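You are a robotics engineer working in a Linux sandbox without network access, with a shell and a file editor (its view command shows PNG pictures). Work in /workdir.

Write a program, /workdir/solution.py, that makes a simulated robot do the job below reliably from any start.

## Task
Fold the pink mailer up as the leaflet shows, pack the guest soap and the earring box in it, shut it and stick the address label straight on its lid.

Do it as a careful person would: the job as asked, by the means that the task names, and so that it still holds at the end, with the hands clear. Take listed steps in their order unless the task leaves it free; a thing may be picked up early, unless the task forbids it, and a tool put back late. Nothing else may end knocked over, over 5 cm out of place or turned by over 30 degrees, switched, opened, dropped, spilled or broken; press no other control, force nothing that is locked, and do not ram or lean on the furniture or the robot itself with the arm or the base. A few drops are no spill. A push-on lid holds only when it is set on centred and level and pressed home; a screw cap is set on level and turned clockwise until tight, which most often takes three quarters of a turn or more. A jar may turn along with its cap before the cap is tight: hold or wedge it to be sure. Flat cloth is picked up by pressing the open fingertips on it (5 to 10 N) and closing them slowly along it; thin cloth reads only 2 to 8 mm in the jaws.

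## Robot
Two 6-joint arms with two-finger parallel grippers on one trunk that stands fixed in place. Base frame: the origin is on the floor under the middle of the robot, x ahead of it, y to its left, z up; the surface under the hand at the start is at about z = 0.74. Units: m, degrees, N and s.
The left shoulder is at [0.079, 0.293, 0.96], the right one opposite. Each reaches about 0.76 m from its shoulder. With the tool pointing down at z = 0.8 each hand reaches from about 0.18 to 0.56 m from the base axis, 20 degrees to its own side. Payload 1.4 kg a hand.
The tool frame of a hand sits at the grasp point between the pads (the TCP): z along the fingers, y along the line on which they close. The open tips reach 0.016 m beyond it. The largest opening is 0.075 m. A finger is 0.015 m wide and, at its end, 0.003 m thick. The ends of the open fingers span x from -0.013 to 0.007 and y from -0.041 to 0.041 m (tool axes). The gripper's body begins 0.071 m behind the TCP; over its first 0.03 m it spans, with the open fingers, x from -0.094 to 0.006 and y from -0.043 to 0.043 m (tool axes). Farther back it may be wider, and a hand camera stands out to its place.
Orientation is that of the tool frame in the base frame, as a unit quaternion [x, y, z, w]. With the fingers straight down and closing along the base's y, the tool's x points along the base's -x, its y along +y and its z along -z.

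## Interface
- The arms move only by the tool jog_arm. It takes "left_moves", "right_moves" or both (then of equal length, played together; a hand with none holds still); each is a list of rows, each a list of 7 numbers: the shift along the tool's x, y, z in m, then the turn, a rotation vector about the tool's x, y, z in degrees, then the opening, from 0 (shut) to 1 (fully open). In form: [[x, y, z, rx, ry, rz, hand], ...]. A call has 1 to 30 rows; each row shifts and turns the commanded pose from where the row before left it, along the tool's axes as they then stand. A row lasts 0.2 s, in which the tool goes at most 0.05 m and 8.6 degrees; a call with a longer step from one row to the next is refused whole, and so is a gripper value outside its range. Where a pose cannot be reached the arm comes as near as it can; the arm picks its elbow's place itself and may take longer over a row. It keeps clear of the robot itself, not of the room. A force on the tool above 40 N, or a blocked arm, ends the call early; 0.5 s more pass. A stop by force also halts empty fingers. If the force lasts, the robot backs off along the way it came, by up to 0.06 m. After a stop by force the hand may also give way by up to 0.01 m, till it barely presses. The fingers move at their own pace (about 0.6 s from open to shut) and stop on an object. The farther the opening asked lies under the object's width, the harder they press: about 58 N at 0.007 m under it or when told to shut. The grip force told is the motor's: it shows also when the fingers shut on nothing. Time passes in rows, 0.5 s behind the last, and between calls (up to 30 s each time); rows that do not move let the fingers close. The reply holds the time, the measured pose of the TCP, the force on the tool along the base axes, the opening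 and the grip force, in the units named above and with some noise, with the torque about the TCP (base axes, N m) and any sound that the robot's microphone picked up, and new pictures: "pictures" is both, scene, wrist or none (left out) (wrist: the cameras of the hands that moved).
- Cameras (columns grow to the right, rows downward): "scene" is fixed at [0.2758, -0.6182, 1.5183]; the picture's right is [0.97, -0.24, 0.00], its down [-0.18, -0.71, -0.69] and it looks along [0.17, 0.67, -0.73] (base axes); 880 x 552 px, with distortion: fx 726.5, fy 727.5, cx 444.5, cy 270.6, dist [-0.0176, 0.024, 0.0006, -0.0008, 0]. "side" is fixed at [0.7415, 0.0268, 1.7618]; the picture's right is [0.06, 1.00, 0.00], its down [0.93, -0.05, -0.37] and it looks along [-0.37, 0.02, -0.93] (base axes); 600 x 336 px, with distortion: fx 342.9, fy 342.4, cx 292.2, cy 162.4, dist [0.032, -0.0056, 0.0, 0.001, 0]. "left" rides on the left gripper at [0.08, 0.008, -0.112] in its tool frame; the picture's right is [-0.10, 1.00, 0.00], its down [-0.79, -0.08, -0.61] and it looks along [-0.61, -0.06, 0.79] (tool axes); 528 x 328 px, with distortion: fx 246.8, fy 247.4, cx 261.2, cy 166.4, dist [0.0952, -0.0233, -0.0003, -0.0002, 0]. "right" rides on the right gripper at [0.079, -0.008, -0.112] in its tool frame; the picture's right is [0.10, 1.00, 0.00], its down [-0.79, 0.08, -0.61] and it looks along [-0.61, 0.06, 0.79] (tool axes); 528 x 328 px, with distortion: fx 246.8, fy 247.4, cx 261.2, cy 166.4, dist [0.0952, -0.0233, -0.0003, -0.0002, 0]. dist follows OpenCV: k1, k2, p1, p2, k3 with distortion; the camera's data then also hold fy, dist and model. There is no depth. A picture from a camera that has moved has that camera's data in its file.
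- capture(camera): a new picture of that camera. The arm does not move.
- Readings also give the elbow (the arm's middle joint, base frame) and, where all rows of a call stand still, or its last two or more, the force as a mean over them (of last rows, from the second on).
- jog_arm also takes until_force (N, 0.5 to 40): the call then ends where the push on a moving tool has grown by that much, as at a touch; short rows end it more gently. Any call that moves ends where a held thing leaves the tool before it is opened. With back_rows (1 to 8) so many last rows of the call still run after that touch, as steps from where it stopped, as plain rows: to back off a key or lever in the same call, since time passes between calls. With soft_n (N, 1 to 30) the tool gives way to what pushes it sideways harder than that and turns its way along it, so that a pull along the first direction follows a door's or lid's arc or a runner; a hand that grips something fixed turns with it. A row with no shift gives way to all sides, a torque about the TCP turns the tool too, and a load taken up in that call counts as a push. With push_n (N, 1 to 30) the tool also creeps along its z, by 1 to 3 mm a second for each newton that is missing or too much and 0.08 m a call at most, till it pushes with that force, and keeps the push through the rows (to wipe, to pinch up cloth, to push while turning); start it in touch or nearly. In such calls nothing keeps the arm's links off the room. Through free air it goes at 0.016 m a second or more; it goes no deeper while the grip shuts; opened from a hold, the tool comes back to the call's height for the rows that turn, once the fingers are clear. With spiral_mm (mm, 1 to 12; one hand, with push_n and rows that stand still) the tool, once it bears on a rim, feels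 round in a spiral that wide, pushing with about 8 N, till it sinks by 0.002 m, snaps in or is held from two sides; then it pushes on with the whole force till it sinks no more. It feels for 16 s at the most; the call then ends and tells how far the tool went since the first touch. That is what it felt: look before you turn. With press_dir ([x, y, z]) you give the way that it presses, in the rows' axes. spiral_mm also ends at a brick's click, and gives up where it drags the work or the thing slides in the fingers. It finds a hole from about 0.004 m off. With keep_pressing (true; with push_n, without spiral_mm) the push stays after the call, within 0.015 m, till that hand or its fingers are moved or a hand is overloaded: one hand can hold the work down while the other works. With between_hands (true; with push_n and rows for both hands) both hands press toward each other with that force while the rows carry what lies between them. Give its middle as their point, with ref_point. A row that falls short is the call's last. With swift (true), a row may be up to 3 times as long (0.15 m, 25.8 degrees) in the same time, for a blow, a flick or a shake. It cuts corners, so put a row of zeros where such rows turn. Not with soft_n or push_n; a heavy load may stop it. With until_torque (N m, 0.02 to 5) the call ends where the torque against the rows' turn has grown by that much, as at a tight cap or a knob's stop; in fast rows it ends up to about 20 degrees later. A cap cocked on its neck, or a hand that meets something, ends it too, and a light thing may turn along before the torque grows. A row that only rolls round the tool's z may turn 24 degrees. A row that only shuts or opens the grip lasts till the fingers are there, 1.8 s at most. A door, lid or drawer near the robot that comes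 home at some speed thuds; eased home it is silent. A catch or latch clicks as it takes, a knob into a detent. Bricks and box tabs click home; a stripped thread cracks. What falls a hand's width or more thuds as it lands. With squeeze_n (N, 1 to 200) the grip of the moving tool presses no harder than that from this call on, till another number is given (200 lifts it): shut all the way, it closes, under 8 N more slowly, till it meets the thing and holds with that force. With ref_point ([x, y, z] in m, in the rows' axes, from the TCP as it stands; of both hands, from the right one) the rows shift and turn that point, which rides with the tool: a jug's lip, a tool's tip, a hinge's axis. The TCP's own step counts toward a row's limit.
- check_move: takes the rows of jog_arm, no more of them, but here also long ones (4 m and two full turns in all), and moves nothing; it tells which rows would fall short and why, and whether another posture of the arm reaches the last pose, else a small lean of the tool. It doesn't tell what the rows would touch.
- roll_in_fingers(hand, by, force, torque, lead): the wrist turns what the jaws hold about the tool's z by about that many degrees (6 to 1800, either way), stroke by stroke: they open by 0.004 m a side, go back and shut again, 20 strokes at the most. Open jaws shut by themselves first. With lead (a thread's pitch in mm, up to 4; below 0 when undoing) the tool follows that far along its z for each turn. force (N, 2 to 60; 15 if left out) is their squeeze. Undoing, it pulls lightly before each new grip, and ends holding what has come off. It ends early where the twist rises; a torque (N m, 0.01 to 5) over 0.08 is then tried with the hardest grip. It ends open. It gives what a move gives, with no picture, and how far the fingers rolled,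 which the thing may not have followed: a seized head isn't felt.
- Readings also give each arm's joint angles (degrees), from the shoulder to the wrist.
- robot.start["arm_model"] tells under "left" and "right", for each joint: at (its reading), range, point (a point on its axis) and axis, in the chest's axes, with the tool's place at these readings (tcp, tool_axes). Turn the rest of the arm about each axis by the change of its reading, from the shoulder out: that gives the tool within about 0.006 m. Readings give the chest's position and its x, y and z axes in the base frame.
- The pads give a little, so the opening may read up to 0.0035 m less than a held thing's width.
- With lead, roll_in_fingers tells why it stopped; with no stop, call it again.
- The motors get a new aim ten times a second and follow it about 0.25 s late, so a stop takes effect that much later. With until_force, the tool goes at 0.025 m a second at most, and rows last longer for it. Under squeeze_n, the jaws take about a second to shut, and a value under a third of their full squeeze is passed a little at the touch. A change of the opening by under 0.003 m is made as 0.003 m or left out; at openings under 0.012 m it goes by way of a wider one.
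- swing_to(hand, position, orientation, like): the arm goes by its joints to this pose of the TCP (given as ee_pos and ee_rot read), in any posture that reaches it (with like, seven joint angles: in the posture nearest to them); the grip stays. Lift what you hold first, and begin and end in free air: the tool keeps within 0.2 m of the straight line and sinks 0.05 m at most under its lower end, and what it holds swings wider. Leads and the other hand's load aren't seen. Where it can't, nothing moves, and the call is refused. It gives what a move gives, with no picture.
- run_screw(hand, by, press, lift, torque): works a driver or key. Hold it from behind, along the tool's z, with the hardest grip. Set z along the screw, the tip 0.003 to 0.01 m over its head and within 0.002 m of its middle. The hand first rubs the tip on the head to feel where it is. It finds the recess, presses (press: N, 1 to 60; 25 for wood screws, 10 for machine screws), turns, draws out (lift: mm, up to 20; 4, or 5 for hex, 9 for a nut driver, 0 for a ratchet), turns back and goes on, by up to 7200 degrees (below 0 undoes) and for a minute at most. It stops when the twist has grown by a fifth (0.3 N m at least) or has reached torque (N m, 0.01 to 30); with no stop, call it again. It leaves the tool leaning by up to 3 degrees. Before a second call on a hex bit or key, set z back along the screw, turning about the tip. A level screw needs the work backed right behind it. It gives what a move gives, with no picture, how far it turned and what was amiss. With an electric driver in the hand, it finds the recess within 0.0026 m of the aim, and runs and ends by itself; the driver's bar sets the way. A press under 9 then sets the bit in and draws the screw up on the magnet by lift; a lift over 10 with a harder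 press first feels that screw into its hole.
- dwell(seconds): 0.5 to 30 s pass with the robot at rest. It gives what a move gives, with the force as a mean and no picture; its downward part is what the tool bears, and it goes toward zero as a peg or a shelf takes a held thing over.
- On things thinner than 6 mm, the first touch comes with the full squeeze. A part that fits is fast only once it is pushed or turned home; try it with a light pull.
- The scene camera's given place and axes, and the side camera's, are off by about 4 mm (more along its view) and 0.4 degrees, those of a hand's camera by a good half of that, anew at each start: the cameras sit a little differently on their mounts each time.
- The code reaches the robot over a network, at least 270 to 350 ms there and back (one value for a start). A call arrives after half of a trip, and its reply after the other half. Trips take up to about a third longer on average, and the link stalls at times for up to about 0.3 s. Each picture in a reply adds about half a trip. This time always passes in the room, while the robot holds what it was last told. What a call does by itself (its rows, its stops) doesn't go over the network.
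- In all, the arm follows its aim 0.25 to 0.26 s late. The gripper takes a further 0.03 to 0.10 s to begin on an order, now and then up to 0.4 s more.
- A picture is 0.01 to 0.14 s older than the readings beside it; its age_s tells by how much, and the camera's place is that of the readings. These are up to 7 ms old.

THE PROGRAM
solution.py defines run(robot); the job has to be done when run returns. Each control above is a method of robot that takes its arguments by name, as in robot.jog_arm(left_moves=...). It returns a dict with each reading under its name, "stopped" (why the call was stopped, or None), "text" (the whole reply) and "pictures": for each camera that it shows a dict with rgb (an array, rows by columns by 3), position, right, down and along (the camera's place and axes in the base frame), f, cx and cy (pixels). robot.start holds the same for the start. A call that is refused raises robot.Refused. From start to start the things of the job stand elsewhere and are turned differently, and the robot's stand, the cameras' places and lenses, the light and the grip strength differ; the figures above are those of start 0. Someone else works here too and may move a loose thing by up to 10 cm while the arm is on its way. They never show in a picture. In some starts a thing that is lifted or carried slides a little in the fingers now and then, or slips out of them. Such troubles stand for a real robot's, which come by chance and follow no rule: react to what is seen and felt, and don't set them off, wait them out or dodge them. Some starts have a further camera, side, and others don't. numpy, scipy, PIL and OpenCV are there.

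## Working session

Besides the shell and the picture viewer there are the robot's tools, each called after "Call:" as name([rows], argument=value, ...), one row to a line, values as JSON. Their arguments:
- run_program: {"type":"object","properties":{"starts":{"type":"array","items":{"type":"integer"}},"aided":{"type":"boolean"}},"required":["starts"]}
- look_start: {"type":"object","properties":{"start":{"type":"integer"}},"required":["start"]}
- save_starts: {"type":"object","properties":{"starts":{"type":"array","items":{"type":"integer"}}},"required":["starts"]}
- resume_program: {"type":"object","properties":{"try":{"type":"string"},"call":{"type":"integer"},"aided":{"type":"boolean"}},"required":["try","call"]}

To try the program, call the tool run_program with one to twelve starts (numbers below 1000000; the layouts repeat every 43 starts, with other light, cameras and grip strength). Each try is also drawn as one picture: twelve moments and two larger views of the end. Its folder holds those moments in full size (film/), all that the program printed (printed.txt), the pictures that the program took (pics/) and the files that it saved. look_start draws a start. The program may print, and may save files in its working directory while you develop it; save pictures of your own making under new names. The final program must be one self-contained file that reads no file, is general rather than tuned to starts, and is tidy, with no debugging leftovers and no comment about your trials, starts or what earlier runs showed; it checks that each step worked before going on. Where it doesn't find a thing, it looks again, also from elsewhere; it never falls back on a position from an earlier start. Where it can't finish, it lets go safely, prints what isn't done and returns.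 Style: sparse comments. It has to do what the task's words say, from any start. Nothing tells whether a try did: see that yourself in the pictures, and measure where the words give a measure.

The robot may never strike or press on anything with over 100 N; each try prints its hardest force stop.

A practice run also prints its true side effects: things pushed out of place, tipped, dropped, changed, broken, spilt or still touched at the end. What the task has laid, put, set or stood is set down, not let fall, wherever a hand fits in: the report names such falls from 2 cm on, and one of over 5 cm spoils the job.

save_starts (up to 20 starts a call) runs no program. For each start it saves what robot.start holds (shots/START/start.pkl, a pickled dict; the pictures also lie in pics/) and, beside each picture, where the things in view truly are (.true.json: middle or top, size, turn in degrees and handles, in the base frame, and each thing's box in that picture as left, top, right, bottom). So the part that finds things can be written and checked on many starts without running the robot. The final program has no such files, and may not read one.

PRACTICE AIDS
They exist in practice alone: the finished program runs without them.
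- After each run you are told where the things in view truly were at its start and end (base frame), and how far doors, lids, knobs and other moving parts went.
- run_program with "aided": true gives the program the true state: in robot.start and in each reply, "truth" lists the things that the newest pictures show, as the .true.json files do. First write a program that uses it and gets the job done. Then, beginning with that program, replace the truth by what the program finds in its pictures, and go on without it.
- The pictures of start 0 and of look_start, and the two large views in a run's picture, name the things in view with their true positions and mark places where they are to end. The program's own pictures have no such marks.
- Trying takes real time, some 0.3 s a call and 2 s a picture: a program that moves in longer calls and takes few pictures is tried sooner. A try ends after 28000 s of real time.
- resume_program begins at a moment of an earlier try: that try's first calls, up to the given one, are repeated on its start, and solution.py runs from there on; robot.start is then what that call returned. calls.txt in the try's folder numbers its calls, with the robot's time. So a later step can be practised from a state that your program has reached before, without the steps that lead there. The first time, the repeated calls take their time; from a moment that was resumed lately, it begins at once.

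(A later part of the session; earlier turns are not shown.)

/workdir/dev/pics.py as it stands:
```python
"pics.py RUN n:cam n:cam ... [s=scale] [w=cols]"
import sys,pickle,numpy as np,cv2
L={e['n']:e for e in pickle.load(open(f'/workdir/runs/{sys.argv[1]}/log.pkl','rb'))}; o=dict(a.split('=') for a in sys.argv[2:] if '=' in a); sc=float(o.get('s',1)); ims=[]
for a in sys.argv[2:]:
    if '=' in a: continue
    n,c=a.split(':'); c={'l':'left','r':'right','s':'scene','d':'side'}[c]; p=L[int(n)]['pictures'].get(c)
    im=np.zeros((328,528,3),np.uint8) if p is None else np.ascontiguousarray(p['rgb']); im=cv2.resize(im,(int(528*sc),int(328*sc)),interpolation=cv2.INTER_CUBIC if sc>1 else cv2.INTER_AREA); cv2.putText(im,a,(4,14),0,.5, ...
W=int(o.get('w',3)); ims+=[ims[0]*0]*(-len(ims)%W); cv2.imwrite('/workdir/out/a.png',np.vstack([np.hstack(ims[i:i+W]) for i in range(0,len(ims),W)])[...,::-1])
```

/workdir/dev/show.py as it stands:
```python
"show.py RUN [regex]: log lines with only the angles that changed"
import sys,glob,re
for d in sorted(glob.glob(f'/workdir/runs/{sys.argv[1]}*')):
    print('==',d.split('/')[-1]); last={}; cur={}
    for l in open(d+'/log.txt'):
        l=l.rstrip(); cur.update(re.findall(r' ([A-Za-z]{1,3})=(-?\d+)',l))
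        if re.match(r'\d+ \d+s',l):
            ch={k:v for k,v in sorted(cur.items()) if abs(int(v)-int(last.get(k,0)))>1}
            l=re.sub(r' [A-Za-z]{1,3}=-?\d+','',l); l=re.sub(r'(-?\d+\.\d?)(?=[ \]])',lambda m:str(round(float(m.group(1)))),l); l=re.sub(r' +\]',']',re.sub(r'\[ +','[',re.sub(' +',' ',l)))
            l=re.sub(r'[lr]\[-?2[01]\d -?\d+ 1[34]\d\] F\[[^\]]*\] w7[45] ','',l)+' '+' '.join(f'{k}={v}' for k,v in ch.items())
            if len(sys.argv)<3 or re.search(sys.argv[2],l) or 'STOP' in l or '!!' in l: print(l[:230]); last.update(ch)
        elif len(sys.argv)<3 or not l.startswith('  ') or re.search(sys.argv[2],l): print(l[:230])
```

```bash
cd /workdir && python3 dev/pics.py 054_start56 184:l 184:r 185:r 183:s 186:l 186:r w=3 && cat dev/sim.py
```

```text
"dev only: rough local stand-in (own MuJoCo model) for trying motions quickly"
import sys; sys.path.insert(0,'/workdir/dev')
from core import *
import mujoco, common, copy
LONG={'front':'front wall','back':'back wall','lid':'lid','tuck':'tuck flap'}
for h in HANDS:
    for a,b in (('front ear','front ear'),('back ear','back ear'),('lid wing','wing'),('outer wall','wall'),('wall top','top'),('inner wall','inner')): LONG[f'{h} {b}']=f'{h} {a}'
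S=lambda v:' '.join(f'{x:.7g}' for x in np.ravel(v))
quat=lambda R:Rotation.from_matrix(R).as_quat()[[3,0,1,2]]
KPM=0.0065; SAT=float(__import__('os').environ.get('SAT',12))
K=vec(270,400,300,17,14,9); PHI=vec(.05,.2,.1,.6,.6,.7)
def prism(shape,z0,z1): return np.array([(x,y,z) for x,y in shape for z in (z0,z1)])/1000
class Sim:
    class Refused(Exception): pass
    links=0
    def trace(s,names,calls):
        for n in names: print(n,' '.join(f'{np.degrees(q[s.hq[s.names.index(n)]]):.0f}' for c,t,q in s.frames if c in calls))
    clearance=staticmethod(lambda *a:(999,))
    def __init__(s,start=20,M=None,seed=0,err=0.0,keep=0.55,mu=1.3,mucard=0.35,tc=0.006,errors=None,things=None,angles=None,impratio=10,noslip=0,low=0,spin=0.01,pics=False):
        st,TR=common.load(start); s.rng=rng=np.random.default_rng(seed); s.st=st; s.keep=keep; s.pics=pics
        class R: start=st
        rig=Rig(R); s.arms=rig.arms; s.aim=dict(rig.aim); s.q={h:s.arms[h].solve(s.aim[h],rig.joints(h)) for h in HANDS}
        s.err=errors or {h:rng.normal(size=6)*err*vec(.4,.3,.3,1,1,1) for h in HANDS}
        t=TR['pink mailer']; M=flat_pose(1000*t['centre'][0],1000*t['centre'][1],t['yaw']) if M is None else M
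        A=[];W=[];ACT=[]
        def mesh(n,V): A.append(f'<mesh name="{n}" vertex="{S(V)}"/>'); return f'type="mesh" mesh="{n}"'
        def panel(name,origin):
            par,pt,ax,shape=PANELS[name]; o=np.zeros(2) if par is None else np.array(pt,float); sh=np.array(shape,float); sh[:,0]=np.clip(sh[:,0],-220,220); sh[:,1]*=.985 if 'top' in name else 1
            area=cv2.contourArea(sh.astype(np.float32))*1e-6; n=name.replace(' ','_')
            if par is None: x=f'<body name="base" pos="{S(at(M,(0,0,1.5))/1000)}" quat="{S(quat(M[:3,:3]))}"><freejoint/>'
            else:
                d=(sh-o)@np.cross(Z,ax)[:2]; L=np.ptp(sh[abs(d)<.01]@ax[:2]); k=KPM*L*(0.5 if 'inner' in name or 'top' in name else 1)
                x=f'<body name="{n}" pos="{S(np.r_[o-origin,0]/1000)}"><joint name="{n}" axis="{S(ax)}" range="{low} 172" stiffness="{k}" damping="{k*0.01}" armature="2e-5" solreflimit="0.004 1"/>'
            G=mesh(n,prism(sh-o,-1.5,1.5)) if par else 'type="box" size=".0933 .0515 .0015"'
            x+=f'<geom name="{n}" {G} mass="{area*0.45}" friction="{mucard}" rgba=".9 .6 .7 1" contype="1" conaffinity="7"/>'
            return x+''.join(panel(c,o) for c in PANELS if PANELS[c][0]==name)+'</body>'
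        W.append(panel('base',np.zeros(2)))
        s.things=things or {n:flat_pose(1000*TR[n]['centre'][0],1000*TR[n]['centre'][1],TR[n]['yaw']) for n in ('guest soap','earring box')}
        for n,size,m,c in (('guest soap',(35,22.5,9),.06,'.9 .8 .3 1'),('earring box',(25,25,9),.02,'.2 .6 .6 1')):
            T=s.things[n]; W.append(f'<body name="{n}" pos="{S(at(T,(0,0,9))/1000)}" quat="{S(quat(T[:3,:3]))}"><freejoint/><geom name="{n}" type="box" size="{S(vec(*size)/1000)}" mass="{m}" friction="0.5" rgba="{c}" contype="1" conaffinity="7"/></body>')
        for h in HANDS:
            arm=s.arms[h]; x='';last=np.zeros(3); P=arm.points
            for i in range(6):
                x+=f'<body gravcomp="1" pos="{S((P[i]-last)/1000)}"><joint name="{h}{i}" axis="{S(arm.axes[i])}" ref="{arm.home[i]}" armature="{(.2,.2,.1,.01,.005,.003)[i]}" damping="{K[i]*0.08}" frictionloss="{K[i]*np.radians(PHI[i])}" solreffriction="0.004 1" solimpfriction="0.99 0.999 0.001"/><inertial pos="0 0 0" mass="{(.5,1,1,.6,.4,.3)[i]}" diaginertia=".001 .001 .001"/>'; last=P[i]
                if 1<=i<5: x+=f'<geom name="{h} link{i}" type="capsule" fromto="0 0 0 {S((P[i+1]-P[i])/1000)}" size="0.036" class="arm" group="1"/>'
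                ACT.append(f'<position joint="{h}{i}" kp="{K[i]}"/>')
            x+=f'<body name="{h}" gravcomp="1" pos="{S((arm.tool[:3,3]-last)/1000)}" quat="{S(quat(arm.tool[:3,:3]))}"><inertial pos="-.04 0 -.1" mass=".5" diaginertia=".001 .001 .001"/>'
            x+=f'<geom name="{h} palm" type="box" pos="-.044 0 -.086" size=".05 .043 .015" class="arm"/><geom name="{h} motor" type="cylinder" pos="-.043 0 -.134" size=".033 .033" class="arm"/><geom name="{h} cam" type="box" pos=".088 0 -.126" size=".014 .02 .012" class="arm"/><geom name="{h} stalk" type="capsule" fromto="0 0 -.125 .075 0 -.128" size=".007" class="arm"/>'
            for k,sg in enumerate((1,-1)):
                x+=f'<body gravcomp="1"><joint name="{h}f{k}" type="slide" axis="0 {sg} 0" range="0 0.0375" armature="0.3" damping="100"/><inertial pos="0 0 -.03" mass=".05" diaginertia="1e-4 1e-4 1e-4"/>'
                for m,secs in enumerate((((16,-6,5.5,3),(11,-10,7,3.4),(0,-18,7,4.6),(-10,-24.5,7.5,6.4)),((-10,-24.5,7.5,6.4),(-71,-65,8,28)))):
                    V=[(xx,sg*y,z) for z,a,b,t in secs for xx in (a,b) for y in (0,t)]
                    x+=f'<geom name="{h} finger{k}{m}" {mesh(f"{h}{k}{m}",np.array(V)/1000)} class="arm"/>'
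                x+='</body>'; ACT.append(f'<position joint="{h}f{k}" kp="16000" forcerange="-58 58"/>')
            W.append(x+'</body>'*7)
        EQ=''.join(f'<joint joint1="{h}f0" joint2="{h}f1" solref="0.004 1"/>' for h in HANDS)
        xml=f'''<mujoco><option timestep="0.001" integrator="implicitfast" cone="elliptic" impratio="{impratio}" noslip_iterations="{noslip}"><flag multiccd="enable"/></option>
<default><geom solref="{tc} 1" solimp="0.95 0.99 0.001"/><default class="arm"><geom contype="2" conaffinity="0" condim="4" friction="{mu} {spin}" rgba=".25 .25 .28 1" mass="0"/></default></default>
<asset>{''.join(A)}</asset><worldbody><geom name="table" type="plane" pos="0 0 .74" size="2 2 1" friction="0.35" contype="4" conaffinity="3" rgba=".8 .65 .4 1"/>{''.join(W)}</worldbody><equality>{EQ}</equality><actuator>{''.join(ACT)}</actuator></mujoco>'''
        s.m=m=mujoco.MjModel.from_xml_string(xml); s.d=d=mujoco.MjData(m)
        s.names=[n for n in PANELS if n!='base']; s.hq=np.array([m.joint(n.replace(' ','_')).qposadr[0] for n in s.names]); s.hj=np.array([m.joint(n.replace(' ','_')).id for n in s.names]); s.rest=np.zeros(len(s.names))
        s.jq={h:np.array([m.joint(f'{h}{i}').qposadr[0] for i in range(6)]) for h in HANDS}; s.fq={h:m.joint(h+'f0').qposadr[0] for h in HANDS}
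        s.lag={h:[] for h in HANDS}; s.gap={h:75. for h in HANDS}; s.gaim=dict(s.gap); s.squeeze={h:58 for h in HANDS}; s.latched=set(); s.sounds=[]; s.frames=[]; s.film=None; s.hits={}; s.peak=0
        for h in HANDS: d.qpos[s.jq[h]]=np.radians(s.q[h]+s.err[h]); d.qpos[s.fq[h]:s.fq[h]+2]=.0375
        for n,a in (angles or {}).items(): i=s.names.index(n); s.rest[i]=a; d.qpos[s.hq[i]]=np.radians(a)
        s.advance(0.3,s.q,s.q); s.start={**st,**s.reply()}; s.start['pictures']={}
    def advance(s,dur,q0,q1):
        m,d=s.m,s.d; n=int(round(dur/0.01))
        for i in range(n):
            for k,h in enumerate(HANDS):
                s.lag[h].append(q0[h]+(q1[h]-q0[h])*(i+1)/n); s.lag[h]=s.lag[h][-12:]; d.ctrl[8*k:8*k+6]=np.radians(s.lag[h][0]+s.err[h]); s.gap[h]+=np.clip(s.gaim[h]-s.gap[h],-1.25,1.25); d.ctrl[8*k+6:8*k+8]=(s.gap[h]-(3 if s.gaim[h]==0 else 0))/2000
            a=np.degrees(d.qpos[s.hq]); m.qpos_spring[s.hq]=np.radians(a-SAT*np.tanh((a-s.rest)/SAT)); mujoco.mj_step(m,d,10); a=np.degrees(d.qpos[s.hq])
            free=np.array([n.split()[0] not in s.latched or n.split()[-1] not in('wall','top','inner') for n in s.names]) if s.latched else True
            s.rest=np.where(free,np.minimum(np.maximum(s.rest,np.where(a>9,s.keep*(a-9),-99)),a+9),s.rest)
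            if i%5==0:
                for h in HANDS:
                    I=[s.names.index(f'{h} {x}') for x in('wall','top','inner')]
                    if h not in s.latched and a[I[0]]>80 and a[I].sum()>255:
                        x=at(panel_poses(dict(zip(s.names,a)))[h+' inner'],(SIDE[h]*221,0,1.5))
                        if abs(x[0])>85 and x[2]<6: s.latched.add(h); s.rest[I]=90; m.jnt_stiffness[s.hj[I]]*=20; m.dof_damping[m.jnt_dofadr[s.hj[I]]]*=40; m.dof_armature[m.jnt_dofadr[s.hj[I]]]=3e-4; s.sounds.append('click')
                for c in d.contact[:d.ncon] if s.film is not None else ():
                    a,b=sorted((m.geom(c.geom1).name,m.geom(c.geom2).name),key=lambda n:' ' not in n or not n.startswith(HANDS))
                    if a.startswith(HANDS) and ' ' in a: s.hits[(a.rstrip('01') if 'link' in a else a[:-1] if 'finger' in a else a,b)]=1
        if s.film is not None: s.frames.append((len(s.film),d.time,d.qpos.copy()))
    def force(s,h):
        m,d=s.m,s.d; F=np.zeros(3); f=np.zeros(6)
        for i,c in enumerate(d.contact[:d.ncon]):
            for g,sg in ((c.geom1,-1),(c.geom2,1)):
                if m.geom(g).name.startswith(h+' '): mujoco.mj_contactForce(m,d,i,f); F+=sg*c.frame.reshape(3,3).T@f[:3]
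        return F
    def body(s,n): b=s.d.body(n); return pose(b.xpos*1000,b.xmat.reshape(3,3))
    def mailer(s): return s.body('base')@pose((0,0,-1.5))
    def angles(s): return dict(zip(s.names,np.degrees(s.d.qpos[s.hq])))
    def reply(s,stopped=None):
        r=dict(clock=s.d.time,stopped=stopped,pictures={},text='')
        for h in HANDS:
            q=np.degrees(s.d.qpos[s.jq[h]])-s.err[h]; T=s.arms[h].forward(q)
            r.update({h+'_ee_pos':T[:3,3]/1000,h+'_ee_rot':Rotation.from_matrix(T[:3,:3]).as_quat(),h+'_joint angles':np.insert(q,2,0),h+'_contact_force':s.force(h),h+'_moment':np.zeros(3),h+'_width':2*s.d.qpos[s.fq[h]]})
        info=lambda n,T:dict(name=n,centre=T[:3,3]/1000,yaw=yaw_of(T),tilt=int(np.degrees(np.arccos(min(1,T[2,2])))))
        r['truth']=[info('pink mailer',s.body('base'))]+[info(n,s.body(n)) for n in s.things]+[dict(name='pink mailer '+LONG[n],now=a) for n,a in s.angles().items()]
        if s.sounds: r['heard']=' '.join(s.sounds); s.sounds=[]
        if s.hits: r['hits']=' '.join(sorted(f"{a[0]}.{a.split()[1].replace('finger','f')}>{''.join(w[0] for w in b.split('_')).upper()+'g'*('wing' in b) if '_' in b else b[:5]}" for a,b in s.hits)); s.hits={}
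        return r
    def jog_arm(s,left_moves=None,right_moves=None,pictures='none',squeeze_n=None):
        rows={h:v for h,v in zip(HANDS,(left_moves,right_moves)) if v}; n=len(next(iter(rows.values()))); assert 0<n<=30
        if s.film is not None: s.film.append(n)
        for h in rows:
            if squeeze_n: k=8*HANDS.index(h); s.m.actuator_forcerange[k+6:k+8]=vec(-1,1)*min(squeeze_n,58)
        s.advance(0.2,s.q,s.q); short=None; near=(999,)
        for i in range(n):
            q=dict(s.q)
            for h,v in rows.items():
                row=np.array(v[i]); assert np.linalg.norm(row[:3])<=0.05 and np.linalg.norm(row[3:6])<=8.6,row
                s.aim[h]=s.aim[h]@nudge(row[:6]*[1000,1000,1000,1,1,1]); s.gaim[h]=row[6]*75
                try: q[h]=s.arms[h].joints_for(s.aim[h],q[h],-0.3)
                except Unreachable: short=f'{h} row {i+1}'
            s.advance(0.2,s.q,q); s.q=q; near=min(near,s.clearance(s.arms,q,s.gap)+(i,)); s.peak=max(s.peak,*(np.linalg.norm(s.force(h)) for h in rows))
        s.advance(0.45,s.q,s.q); r=s.reply(); s.advance(0.2,s.q,s.q)
        if short: r['out of reach']=short
        if s.peak>38: r['hits']=r.get('hits','')+f' FORCE {s.peak:.0f}'
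        if near[0]<32: r['hits']=r.get('hits','')+f' NEAR {near}'
        s.peak=0
        return r
    def swing_to(s,**k): return s.reply()
    def dwell(s,seconds): s.advance(seconds,s.q,s.q); return s.reply()
    def save(s): return copy.deepcopy({k:getattr(s,k) for k in('aim','q','rest','gap','gaim','latched')}),s.d.qpos.copy(),s.m.jnt_stiffness.copy(),s.m.dof_damping.copy()
    def load(s,x): s.lag={h:[] for h in HANDS}; s.__dict__.update(copy.deepcopy(x[0])); s.d.qpos[:]=x[1]; s.d.qvel[:]=0; s.m.jnt_stiffness[:]=x[2]; s.m.dof_damping[:]=x[3]; s.advance(0.05,s.q,s.q)
    def rays(s,eye,V):
        n=len(V); g=np.zeros(n,np.int32); t=np.zeros(n); N=np.zeros(3*n)
        mujoco.mj_multiRay(s.m,s.d,eye/1000,V.ravel(),np.array([1,s.links,0,0,0,0],np.uint8),1,-1,g,t,N,n,10.); N=N.reshape(-1,3)
        return g,t,s.m.geom_rgba[g,:3]*(0.62+0.38*N@unit((-.3,.45,.8)))[:,None]*(g>=0)[:,None]
    def shot(s,M,target,frm,span=260,w=300,hh=225,dist=900):
        eye=at(M,np.array(target)+dist*unit(frm)); z=unit(at(M,target)-eye); x=unit(np.cross(z,Z)); y=np.cross(z,x)
        u,v=np.meshgrid(np.arange(w)-w/2,np.arange(hh)-hh/2); V=z+(u[...,None]*x+v[...,None]*y)*span/w/dist
        g,t,c=s.rays(eye,V.reshape(-1,3)); im=(c.reshape(hh,w,3)*255).astype(np.uint8); g=g.reshape(hh,w)
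        im[:-1,:-1][(g[:-1,:-1]!=g[1:,:-1])|(g[:-1,:-1]!=g[:-1,1:])]//=2
        return im
    def sheet(s,M,calls,target,frm,count=15,span=260,name='out/a.png'):
        F=[f for f in s.frames if f[0] in calls]; F=[F[i] for i in sorted(set(np.linspace(0,len(F)-1,count).round().astype(int)))]; keep=s.d.qpos.copy(); ims=[]
        for c,t,q in F:
            s.d.qpos[:]=q; mujoco.mj_kinematics(s.m,s.d); im=s.shot(M,target,frm,span); cv2.putText(im,f'{c} {t:.1f}',(4,14),0,.45,(255,255,0),1); ims.append(im)
        s.d.qpos[:]=keep; mujoco.mj_forward(s.m,s.d); W=5 if len(ims)>12 else 4; ims+=[ims[0]*0]*(-len(ims)%W)
        common.save('/workdir/'+name,np.vstack([np.hstack(ims[i:i+W]) for i in range(0,len(ims),W)]))
```

View /workdir/out/a.png

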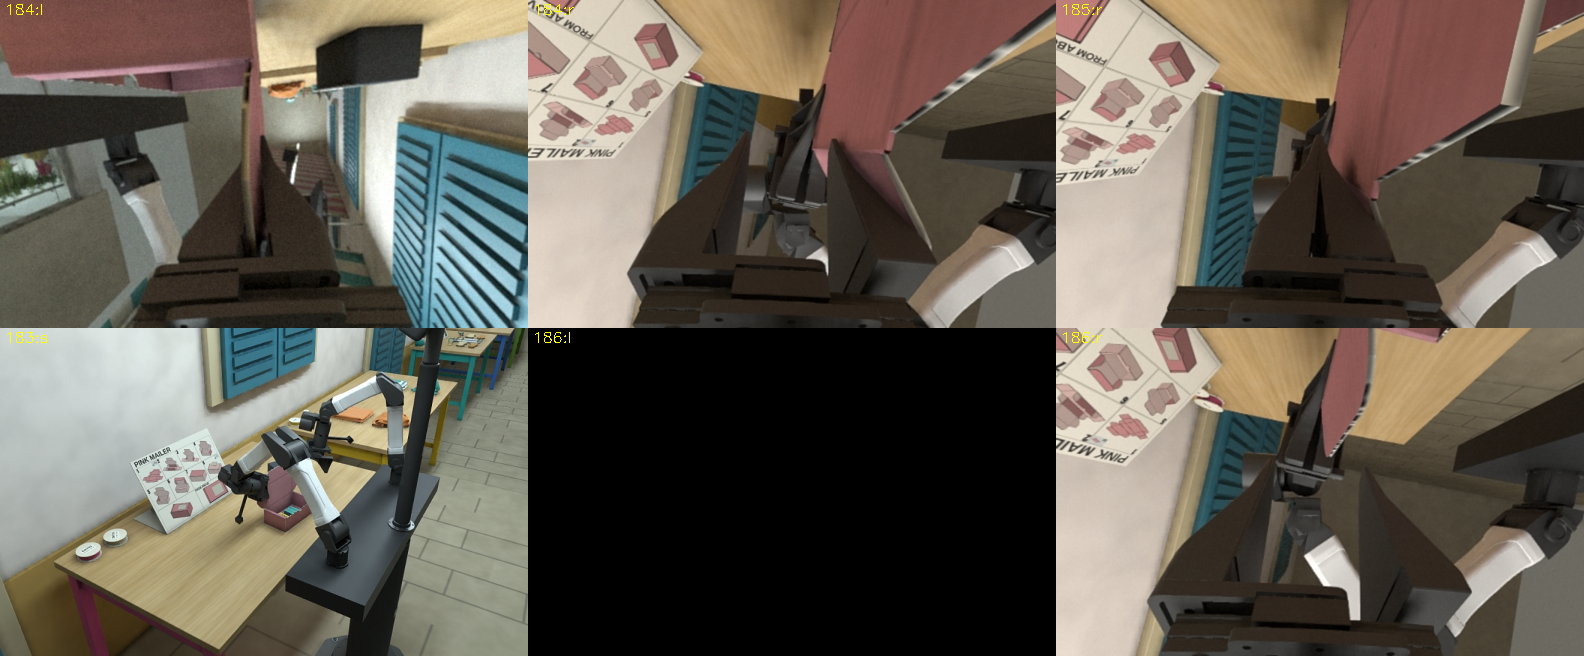

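```bash
cd /workdir && for s in 46 47 61 56 44; do python3 dev/show.py 054_start$s 'fold_front:|press_front|haul|square|crease_back' | sed -n '/## arranged/,$p' | grep -v TROUBLE | head -24 | cut -c1-150 | awk '/## creased/{exit}1'; done
```

```text
## arranged for [385. 130.] -90 [384.6 135. ] -81
93 227s haul:405 r[109 83 32] F[-5 6 4] w2 M(6,16,-6) LBE=91 RBE=88
96 233s crease_back:297 r[91 59 50] F[1 -3 10] w2 M(-4,10,2) B=42
97 238s crease_back:299 r[90 64 93] F[-1 0 -4] w36 M(-5,18,1,t16) B=16
100 246s fold_front:316 r[24 85 4] F[1 2 14] w0 M(-3,9,1,t16) 
102 251s fold_front:321 l[-38 -54 26] F[0 -4 2] w75 M(-3,9,1,t16) 
103 254s fold_front:324 r[27 21 4] F[2 -2 23] w0 M(-3,8,1,t7) F=16 LW=2 RW=2
106 258s fold_front:330 l[-49 -30 45] F[-3 -9 -2] w30 r[25 25 2] F[2 2 21] w0 M(-8,20,-5,t5) F=70
110 266s fold_front:316 l[-174 -114 143] F[-1 -1 1] w74 r[35 24 -1] F[2 0 24] w0 M(-7,5,1) B=14 F=35 LW=0 RW=0
112 271s fold_front:321 l[-35 -55 27] F[0 -3 2] w75 M(-7,7,1) 
113 274s fold_front:330 l[-42 -20 51] F[-1 -9 -1] w30 r[34 28 1] F[0 3 18] w0 M(-10,15,-3) F=102
115 277s fold_front:336 l[-37 1 28] F[-2 -10 24] w25 r[36 24 1] F[1 4 19] w0 M(-8,9,-1) F=151 LFE=-40 RFE=-40
116 280s press_front:344 l[-38 0 22] F[0 1 13] w24 r[43 -6 21] F[5 -2 6] w0 M(-8,9,-1) F=161 LFE=-73 RFE=-73
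117 282s press_front:347 l[-36 0 13] F[-2 -5 28] w24 r[48 -9 8] F[6 1 28] w0 M(-8,9,-1) F=166 LFE=-79 RFE=-79
118 285s press_front:349 l[-37 2 22] F[0 -1 15] w24 r[47 19 0] F[3 0 26] w0 M(-8,9,-1) F=160
 is out of reach

During handling of the above exception, another exception occurred:

Traceback (most recent call last):
  File "/workdir/dev/job.py", line 811, in keep_square
    self.until(lambda: not self.astray(self.work, shift, turn), self.square, tries=2)
core.Trouble: square failed: a pose is out of reach
## arranged for [400.  10.] -90 [416.5  19.9] -95
42 110s haul:405 r[87 85 34] F[-3 8 7] w2 M(5,-10,3) LBE=92 RBE=89
45 113s haul:405 r[94 85 35] F[-3 8 4] w2 M(3,-5,-1) 
48 121s crease_back:297 r[93 42 49] F[0 -1 6] w2 M(4,-6,0) B=56 RBE=87
49 122s crease_back:297 r[93 39 48] F[1 -1 6] w2 M(4,-5,0) B=60
50 128s crease_back:299 r[94 57 102] F[1 1 -2] w36 M(7,-0,0) B=26
53 137s fold_front:316 r[26 85 4] F[1 2 11] w0 M(3,0,-1,t26) 
55 142s fold_front:321 l[-37 -35 27] F[-2 -3 2] w75 M(3,-5,-1,t26) 
56 145s fold_front:324 r[30 20 8] F[1 -1 25] w0 M(2,-8,-1,t15) F=16 LW=2 RW=4
59 149s fold_front:330 l[-47 -29 44] F[-3 -9 -1] w30 r[30 27 4] F[0 2 19] w0 M(-1,5,-8,t5) B=24 F=68 RW=1
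63 157s fold_front:316 l[-181 -103 141] F[0 -5 -1] w74 r[34 23 2] F[2 0 21] w0 M(4,-9,-1) F=34 LW=0
65 162s fold_front:321 l[-36 -57 27] F[-1 -3 2] w74 M(4,-4,-1) 
66 165s fold_front:330 l[-40 -21 50] F[0 -10 2] w30 r[35 32 1] F[-1 1 18] w0 M(0,6,-7) F=94
68 168s fold_front:336 l[-34 1 28] F[-2 -11 26] w25 r[38 28 1] F[0 4 17] w0 M(5,2,-3) F=150 LFE=-35 RFE=-35
69 171s press_front:344 l[-34 1 22] F[1 2 13] w24 r[41 -4 25] F[0 0 2] w0 M(5,2,-3) F=161 LFE=-72 RFE=-72
70 173s press_front:347 l[-35 -1 12] F[0 -5 25] w24 r[45 -5 10] F[6 1 27] w0 M(5,2,-3) F=166 LFE=-79 RFE=-79
71 176s press_front:349 l[-35 2 21] F[1 -3 16] w24 r[50 23 2] F[3 -1 23] w0 M(5,2,-3) F=160 LFE=-77 RFE=-77
76 190s haul:405 r[56 63 45] F[3 -2 4] w2 M(11,-43,25,t23) F=89 LFE=-43 RBE=92 RFE=-43
79 194s square:414 r[89 62 95] F[0 1 -3] w36 M(3,-5,-1,t23) 
## arranged for [400.  10.] -90 [387.8  -2.6] -93
59 156s haul:405 r[52 105 32] F[6 -8 2] w2 M(-43,18,4) LBE=92 RBE=91
62 160s square:414 r[88 74 84] F[-4 9 0] w36 M(-11,-0,2) 
66 175s crease_back:297 r[88 46 49] F[0 -3 10] w2 M(-12,-2,3) B=50
67 177s crease_back:297 r[87 41 48] F[1 -2 8] w2 M(-12,-1,3) B=58
68 183s crease_back:299 r[89 59 97] F[0 3 -2] w37 M(-10,6,2) B=25
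71 191s fold_front:316 r[23 85 3] F[-1 4 12] w0 M(-11,5,2,t24) 
73 196s fold_front:321 l[-38 -38 27] F[-2 -3 2] w75 M(-11,0,2,t24) 
74 200s fold_front:324 r[32 20 6] F[4 1 27] w0 M(-11,-3,2,t14) F=15 LW=2 RW=4
77 204s fold_front:330 l[-47 -28 45] F[-3 -9 0] w31 r[31 25 2] F[0 3 19] w0 M(-17,10,-5,t6) B=23 F=68 RFE=-2 RW=1
81 212s fold_front:316 l[-186 -96 141] F[-1 -3 -1] w75 r[32 23 2] F[0 0 20] w0 M(-11,-8,2) F=34 LW=0
83 217s fold_front:321 l[-38 -55 28] F[0 -3 1] w75 M(-11,-3,2) 
84 220s fold_front:330 l[-41 -23 50] F[-1 -10 0] w30 r[31 29 2] F[-2 2 16] w0 M(-15,5,-3) F=91
86 223s fold_front:336 l[-37 2 27] F[-1 -10 25] w25 r[34 24 1] F[-1 4 17] w0 M(-11,-1,-0) F=153 LFE=-47 RFE=-47
87 226s press_front:344 l[-35 -1 21] F[-1 -1 16] w24 r[41 -7 20] F[0 0 3] w0 M(-11,-1,-0) F=162 LFE=-74 RFE=-74
88 228s press_front:347 l[-37 -1 12] F[-1 -6 28] w24 r[45 -7 10] F[5 0 28] w0 M(-11,-1,-0) F=166 LFE=-79 RFE=-79
89 232s press_front:349 l[-35 1 22] F[0 -1 17] w24 r[42 18 1] F[4 -1 23] w0 M(-11,-1,-0) F=160
94 246s haul:405 r[50 57 42] F[6 -5 2] w2 M(-13,-45,25,t23) F=90 LFE=-44 RFE=-44
97 250s square:414 r[86 60 93] F[0 2 -3] w36 M(-11,-1,2,t24) 
## arranged for [400.  10.] -90 [394.4  25.2] -95
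33 92s haul:405 r[90 108 35] F[-4 8 8] w2 M(18,-1,2) B=2 LBE=92 RBE=88
36 100s crease_back:297 r[90 41 46] F[0 -1 3] w2 M(10,-22,-1,t2) B=51 F=2
37 102s crease_back:297 r[90 36 46] F[0 0 3] w2 M(10,-21,-0,t2) B=58
38 109s crease_back:299 r[89 59 105] F[1 0 -3] w36 M(9,-2,-1,t24) B=24
41 117s fold_front:316 r[25 87 7] F[1 -1 15] w0 M(10,-16,-2,t24) 
43 122s fold_front:321 l[-38 -36 29] F[-1 -3 3] w75 M(10,-16,-2,t24) 
44 126s fold_front:324 r[43 -10 6] F[7 -5 26] w0 M(6,-19,-10) F=42
47 130s fold_front:330 l[-38 -9 59] F[-2 -6 4] w30 r[54 -6 3] F[2 2 22] w0 M(11,-5,-7) F=108
49 132s fold_front:336 l[-33 -1 53] F[0 0 6] w25 r[57 -6 6] F[0 4 5] w0 M(18,-5,-9) STOP row 4 (left hand): the force on the tool passed its limit at 
56 144s fold_front:316 l[-165 -127 142] F[0 -1 1] w75 r[32 25 3] F[5 -1 26] w0 M(17,-15,-2) F=65
58 150s fold_front:321 l[-37 -20 29] F[0 -5 2] w75 M(18,-9,-2) 
59 154s fold_front:330 l[-37 -4 62] F[0 -6 3] w30 r[35 29 2] F[1 0 21] w0 M(18,-9,-2) F=124
61 157s fold_front:336 l[-36 15 32] F[0 -3 15] w24 r[36 29 2] F[1 3 19] w0 M(17,-8,-2) F=157 LFE=-62 RFE=-62
62 160s press_front:344 l[-37 12 26] F[0 0 15] w24 r[41 -6 24] F[0 0 2] w0 M(17,-8,-2) F=162 LFE=-76 RFE=-76
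63 162s press_front:347 l[-34 11 16] F[0 -3 25] w24 r[47 -5 8] F[6 1 28] w0 M(17,-8,-2) F=167 LFE=-79 RFE=-79
64 165s press_front:349 l[-34 13 28] F[0 0 15] w24 r[45 25 3] F[3 0 26] w0 M(17,-8,-2) F=161
69 180s haul:405 r[61 52 45] F[6 -4 5] w2 M(33,-61,25,t22) F=90 LFE=-44 RBE=90 RFE=-44 RW=2
72 184s square:414 r[89 62 97] F[-1 2 -2] w36 M(10,-15,-2,t23) 
## arranged for [355.  40.] -90 [349.9  36.6] -94
48 132s haul:405 r[97 105 32] F[3 -7 3] w2 M(28,13,3) LBE=92 RBE=90
51 140s crease_back:297 r[89 39 44] F[0 0 4] w2 M(10,-12,-1) B=57
52 141s crease_back:297 r[88 38 44] F[0 1 4] w2 M(10,-12,0,t1) B=59
53 148s crease_back:299 r[88 60 98] F[0 -1 -3] w36 M(7,1,-3) B=25 RBE=88
56 156s fold_front:316 r[24 86 12] F[7 -1 25] w0 M(9,7,-3,t24) LW=2 RW=3
58 161s fold_front:321 l[-37 -36 28] F[-2 -1 2] w75 M(9,2,-3,t24) 
59 165s fold_front:324 r[26 20 7] F[5 -1 27] w0 M(-0,13,-11) F=32 RW=1
62 170s fold_front:330 l[-36 -13 56] F[-2 -6 2] w30 r[36 14 6] F[3 4 26] w0 M(7,8,-6) F=114 LW=0
64 172s fold_front:336 l[-26 2 29] F[1 -7 20] w24 r[37 12 5] F[4 5 25] w0 M(9,5,-3) F=153 LFE=-47 RFE=-47
65 175s press_front:344 l[-31 -7 20] F[3 1 10] w24 r[40 -9 25] F[4 -2 9] w0 M(9,5,-3) F=161 LFE=-70 RFE=-70
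66 178s press_front:347 l[-34 -8 10] F[-2 -6 30] w24 r[46 -10 12] F[8 0 34] w0 M(9,5,-3) F=167 LFE=-79 RFE=-79
67 181s press_front:349 l[-39 -9 18] F[-2 -5 10] w25 r[32 9 28] F[6 0 16] w0 M(4,5,-3) STOP row 10 (right hand): the force on the tool passed its limi
75 196s haul:405 r[94 59 42] F[-4 5 4] w2 M(26,-17,5,t16) F=97 LFE=-43 RBE=90 RFE=-43 RW=3
78 199s square:414 r[86 60 94] F[1 1 -2] w36 M(9,6,-3,t24) RW=1
103 276s haul:405 r[77 51 44] F[-3 6 8] w2 M(13,-25,6,t12) B=23 LFE=5 RBE=92 RW=3
106 279s haul:405 r[81 63 44] F[-1 8 7] w2 M(8,-3,-2,t11) 
109 283s square:414 r[84 58 95] F[1 0 -2] w36 M(9,6,-3,t23) RW=1
114 298s fold_front_ear:382 l[-115 -60 22] F[2 2 -2] w28 M(10,10,-6) STOP row 26 (right hand): the force on the tool passed its limit at 4 LFE=8
During handling of the above exception, another exception occurred:

Traceback (most recent call last):
core.Trouble: fold front ear failed: stopped in row 26 (right hand): the force on the tool passed its limit at 40 N (the readings are from after the s
```

```bash
cd /workdir && wc -l dev/*.py
```

```text
    24 dev/common.py
   661 dev/core.py
   623 dev/core_ctx11.py
   628 dev/core_ctx14.py
     5 dev/dry.py
    96 dev/exp.py
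    91 dev/first.py
   118 dev/first_ctx14.py
    29 dev/fric.py
    26 dev/geom.py
   131 dev/harness.py
   903 dev/job.py
   564 dev/job_ctx10.py
   584 dev/job_ctx11.py
   600 dev/job_ctx12.py
   649 dev/job_ctx14.py
   392 dev/job_ctx9.py
   155 dev/job_old.py
    24 dev/kfit.py
    24 dev/kin.py
    74 dev/lib.py
    18 dev/local.py
    59 dev/outl.py
     8 dev/pics.py
    16 dev/replay.py
    30 dev/scan.py
    20 dev/sheet.py
    12 dev/show.py
   143 dev/sim.py
    22 dev/stiff.py
    15 dev/summ.py
    26 dev/t_fing.py
    15 dev/t_fing2.py
    35 dev/wfit.py
  6820 total
```

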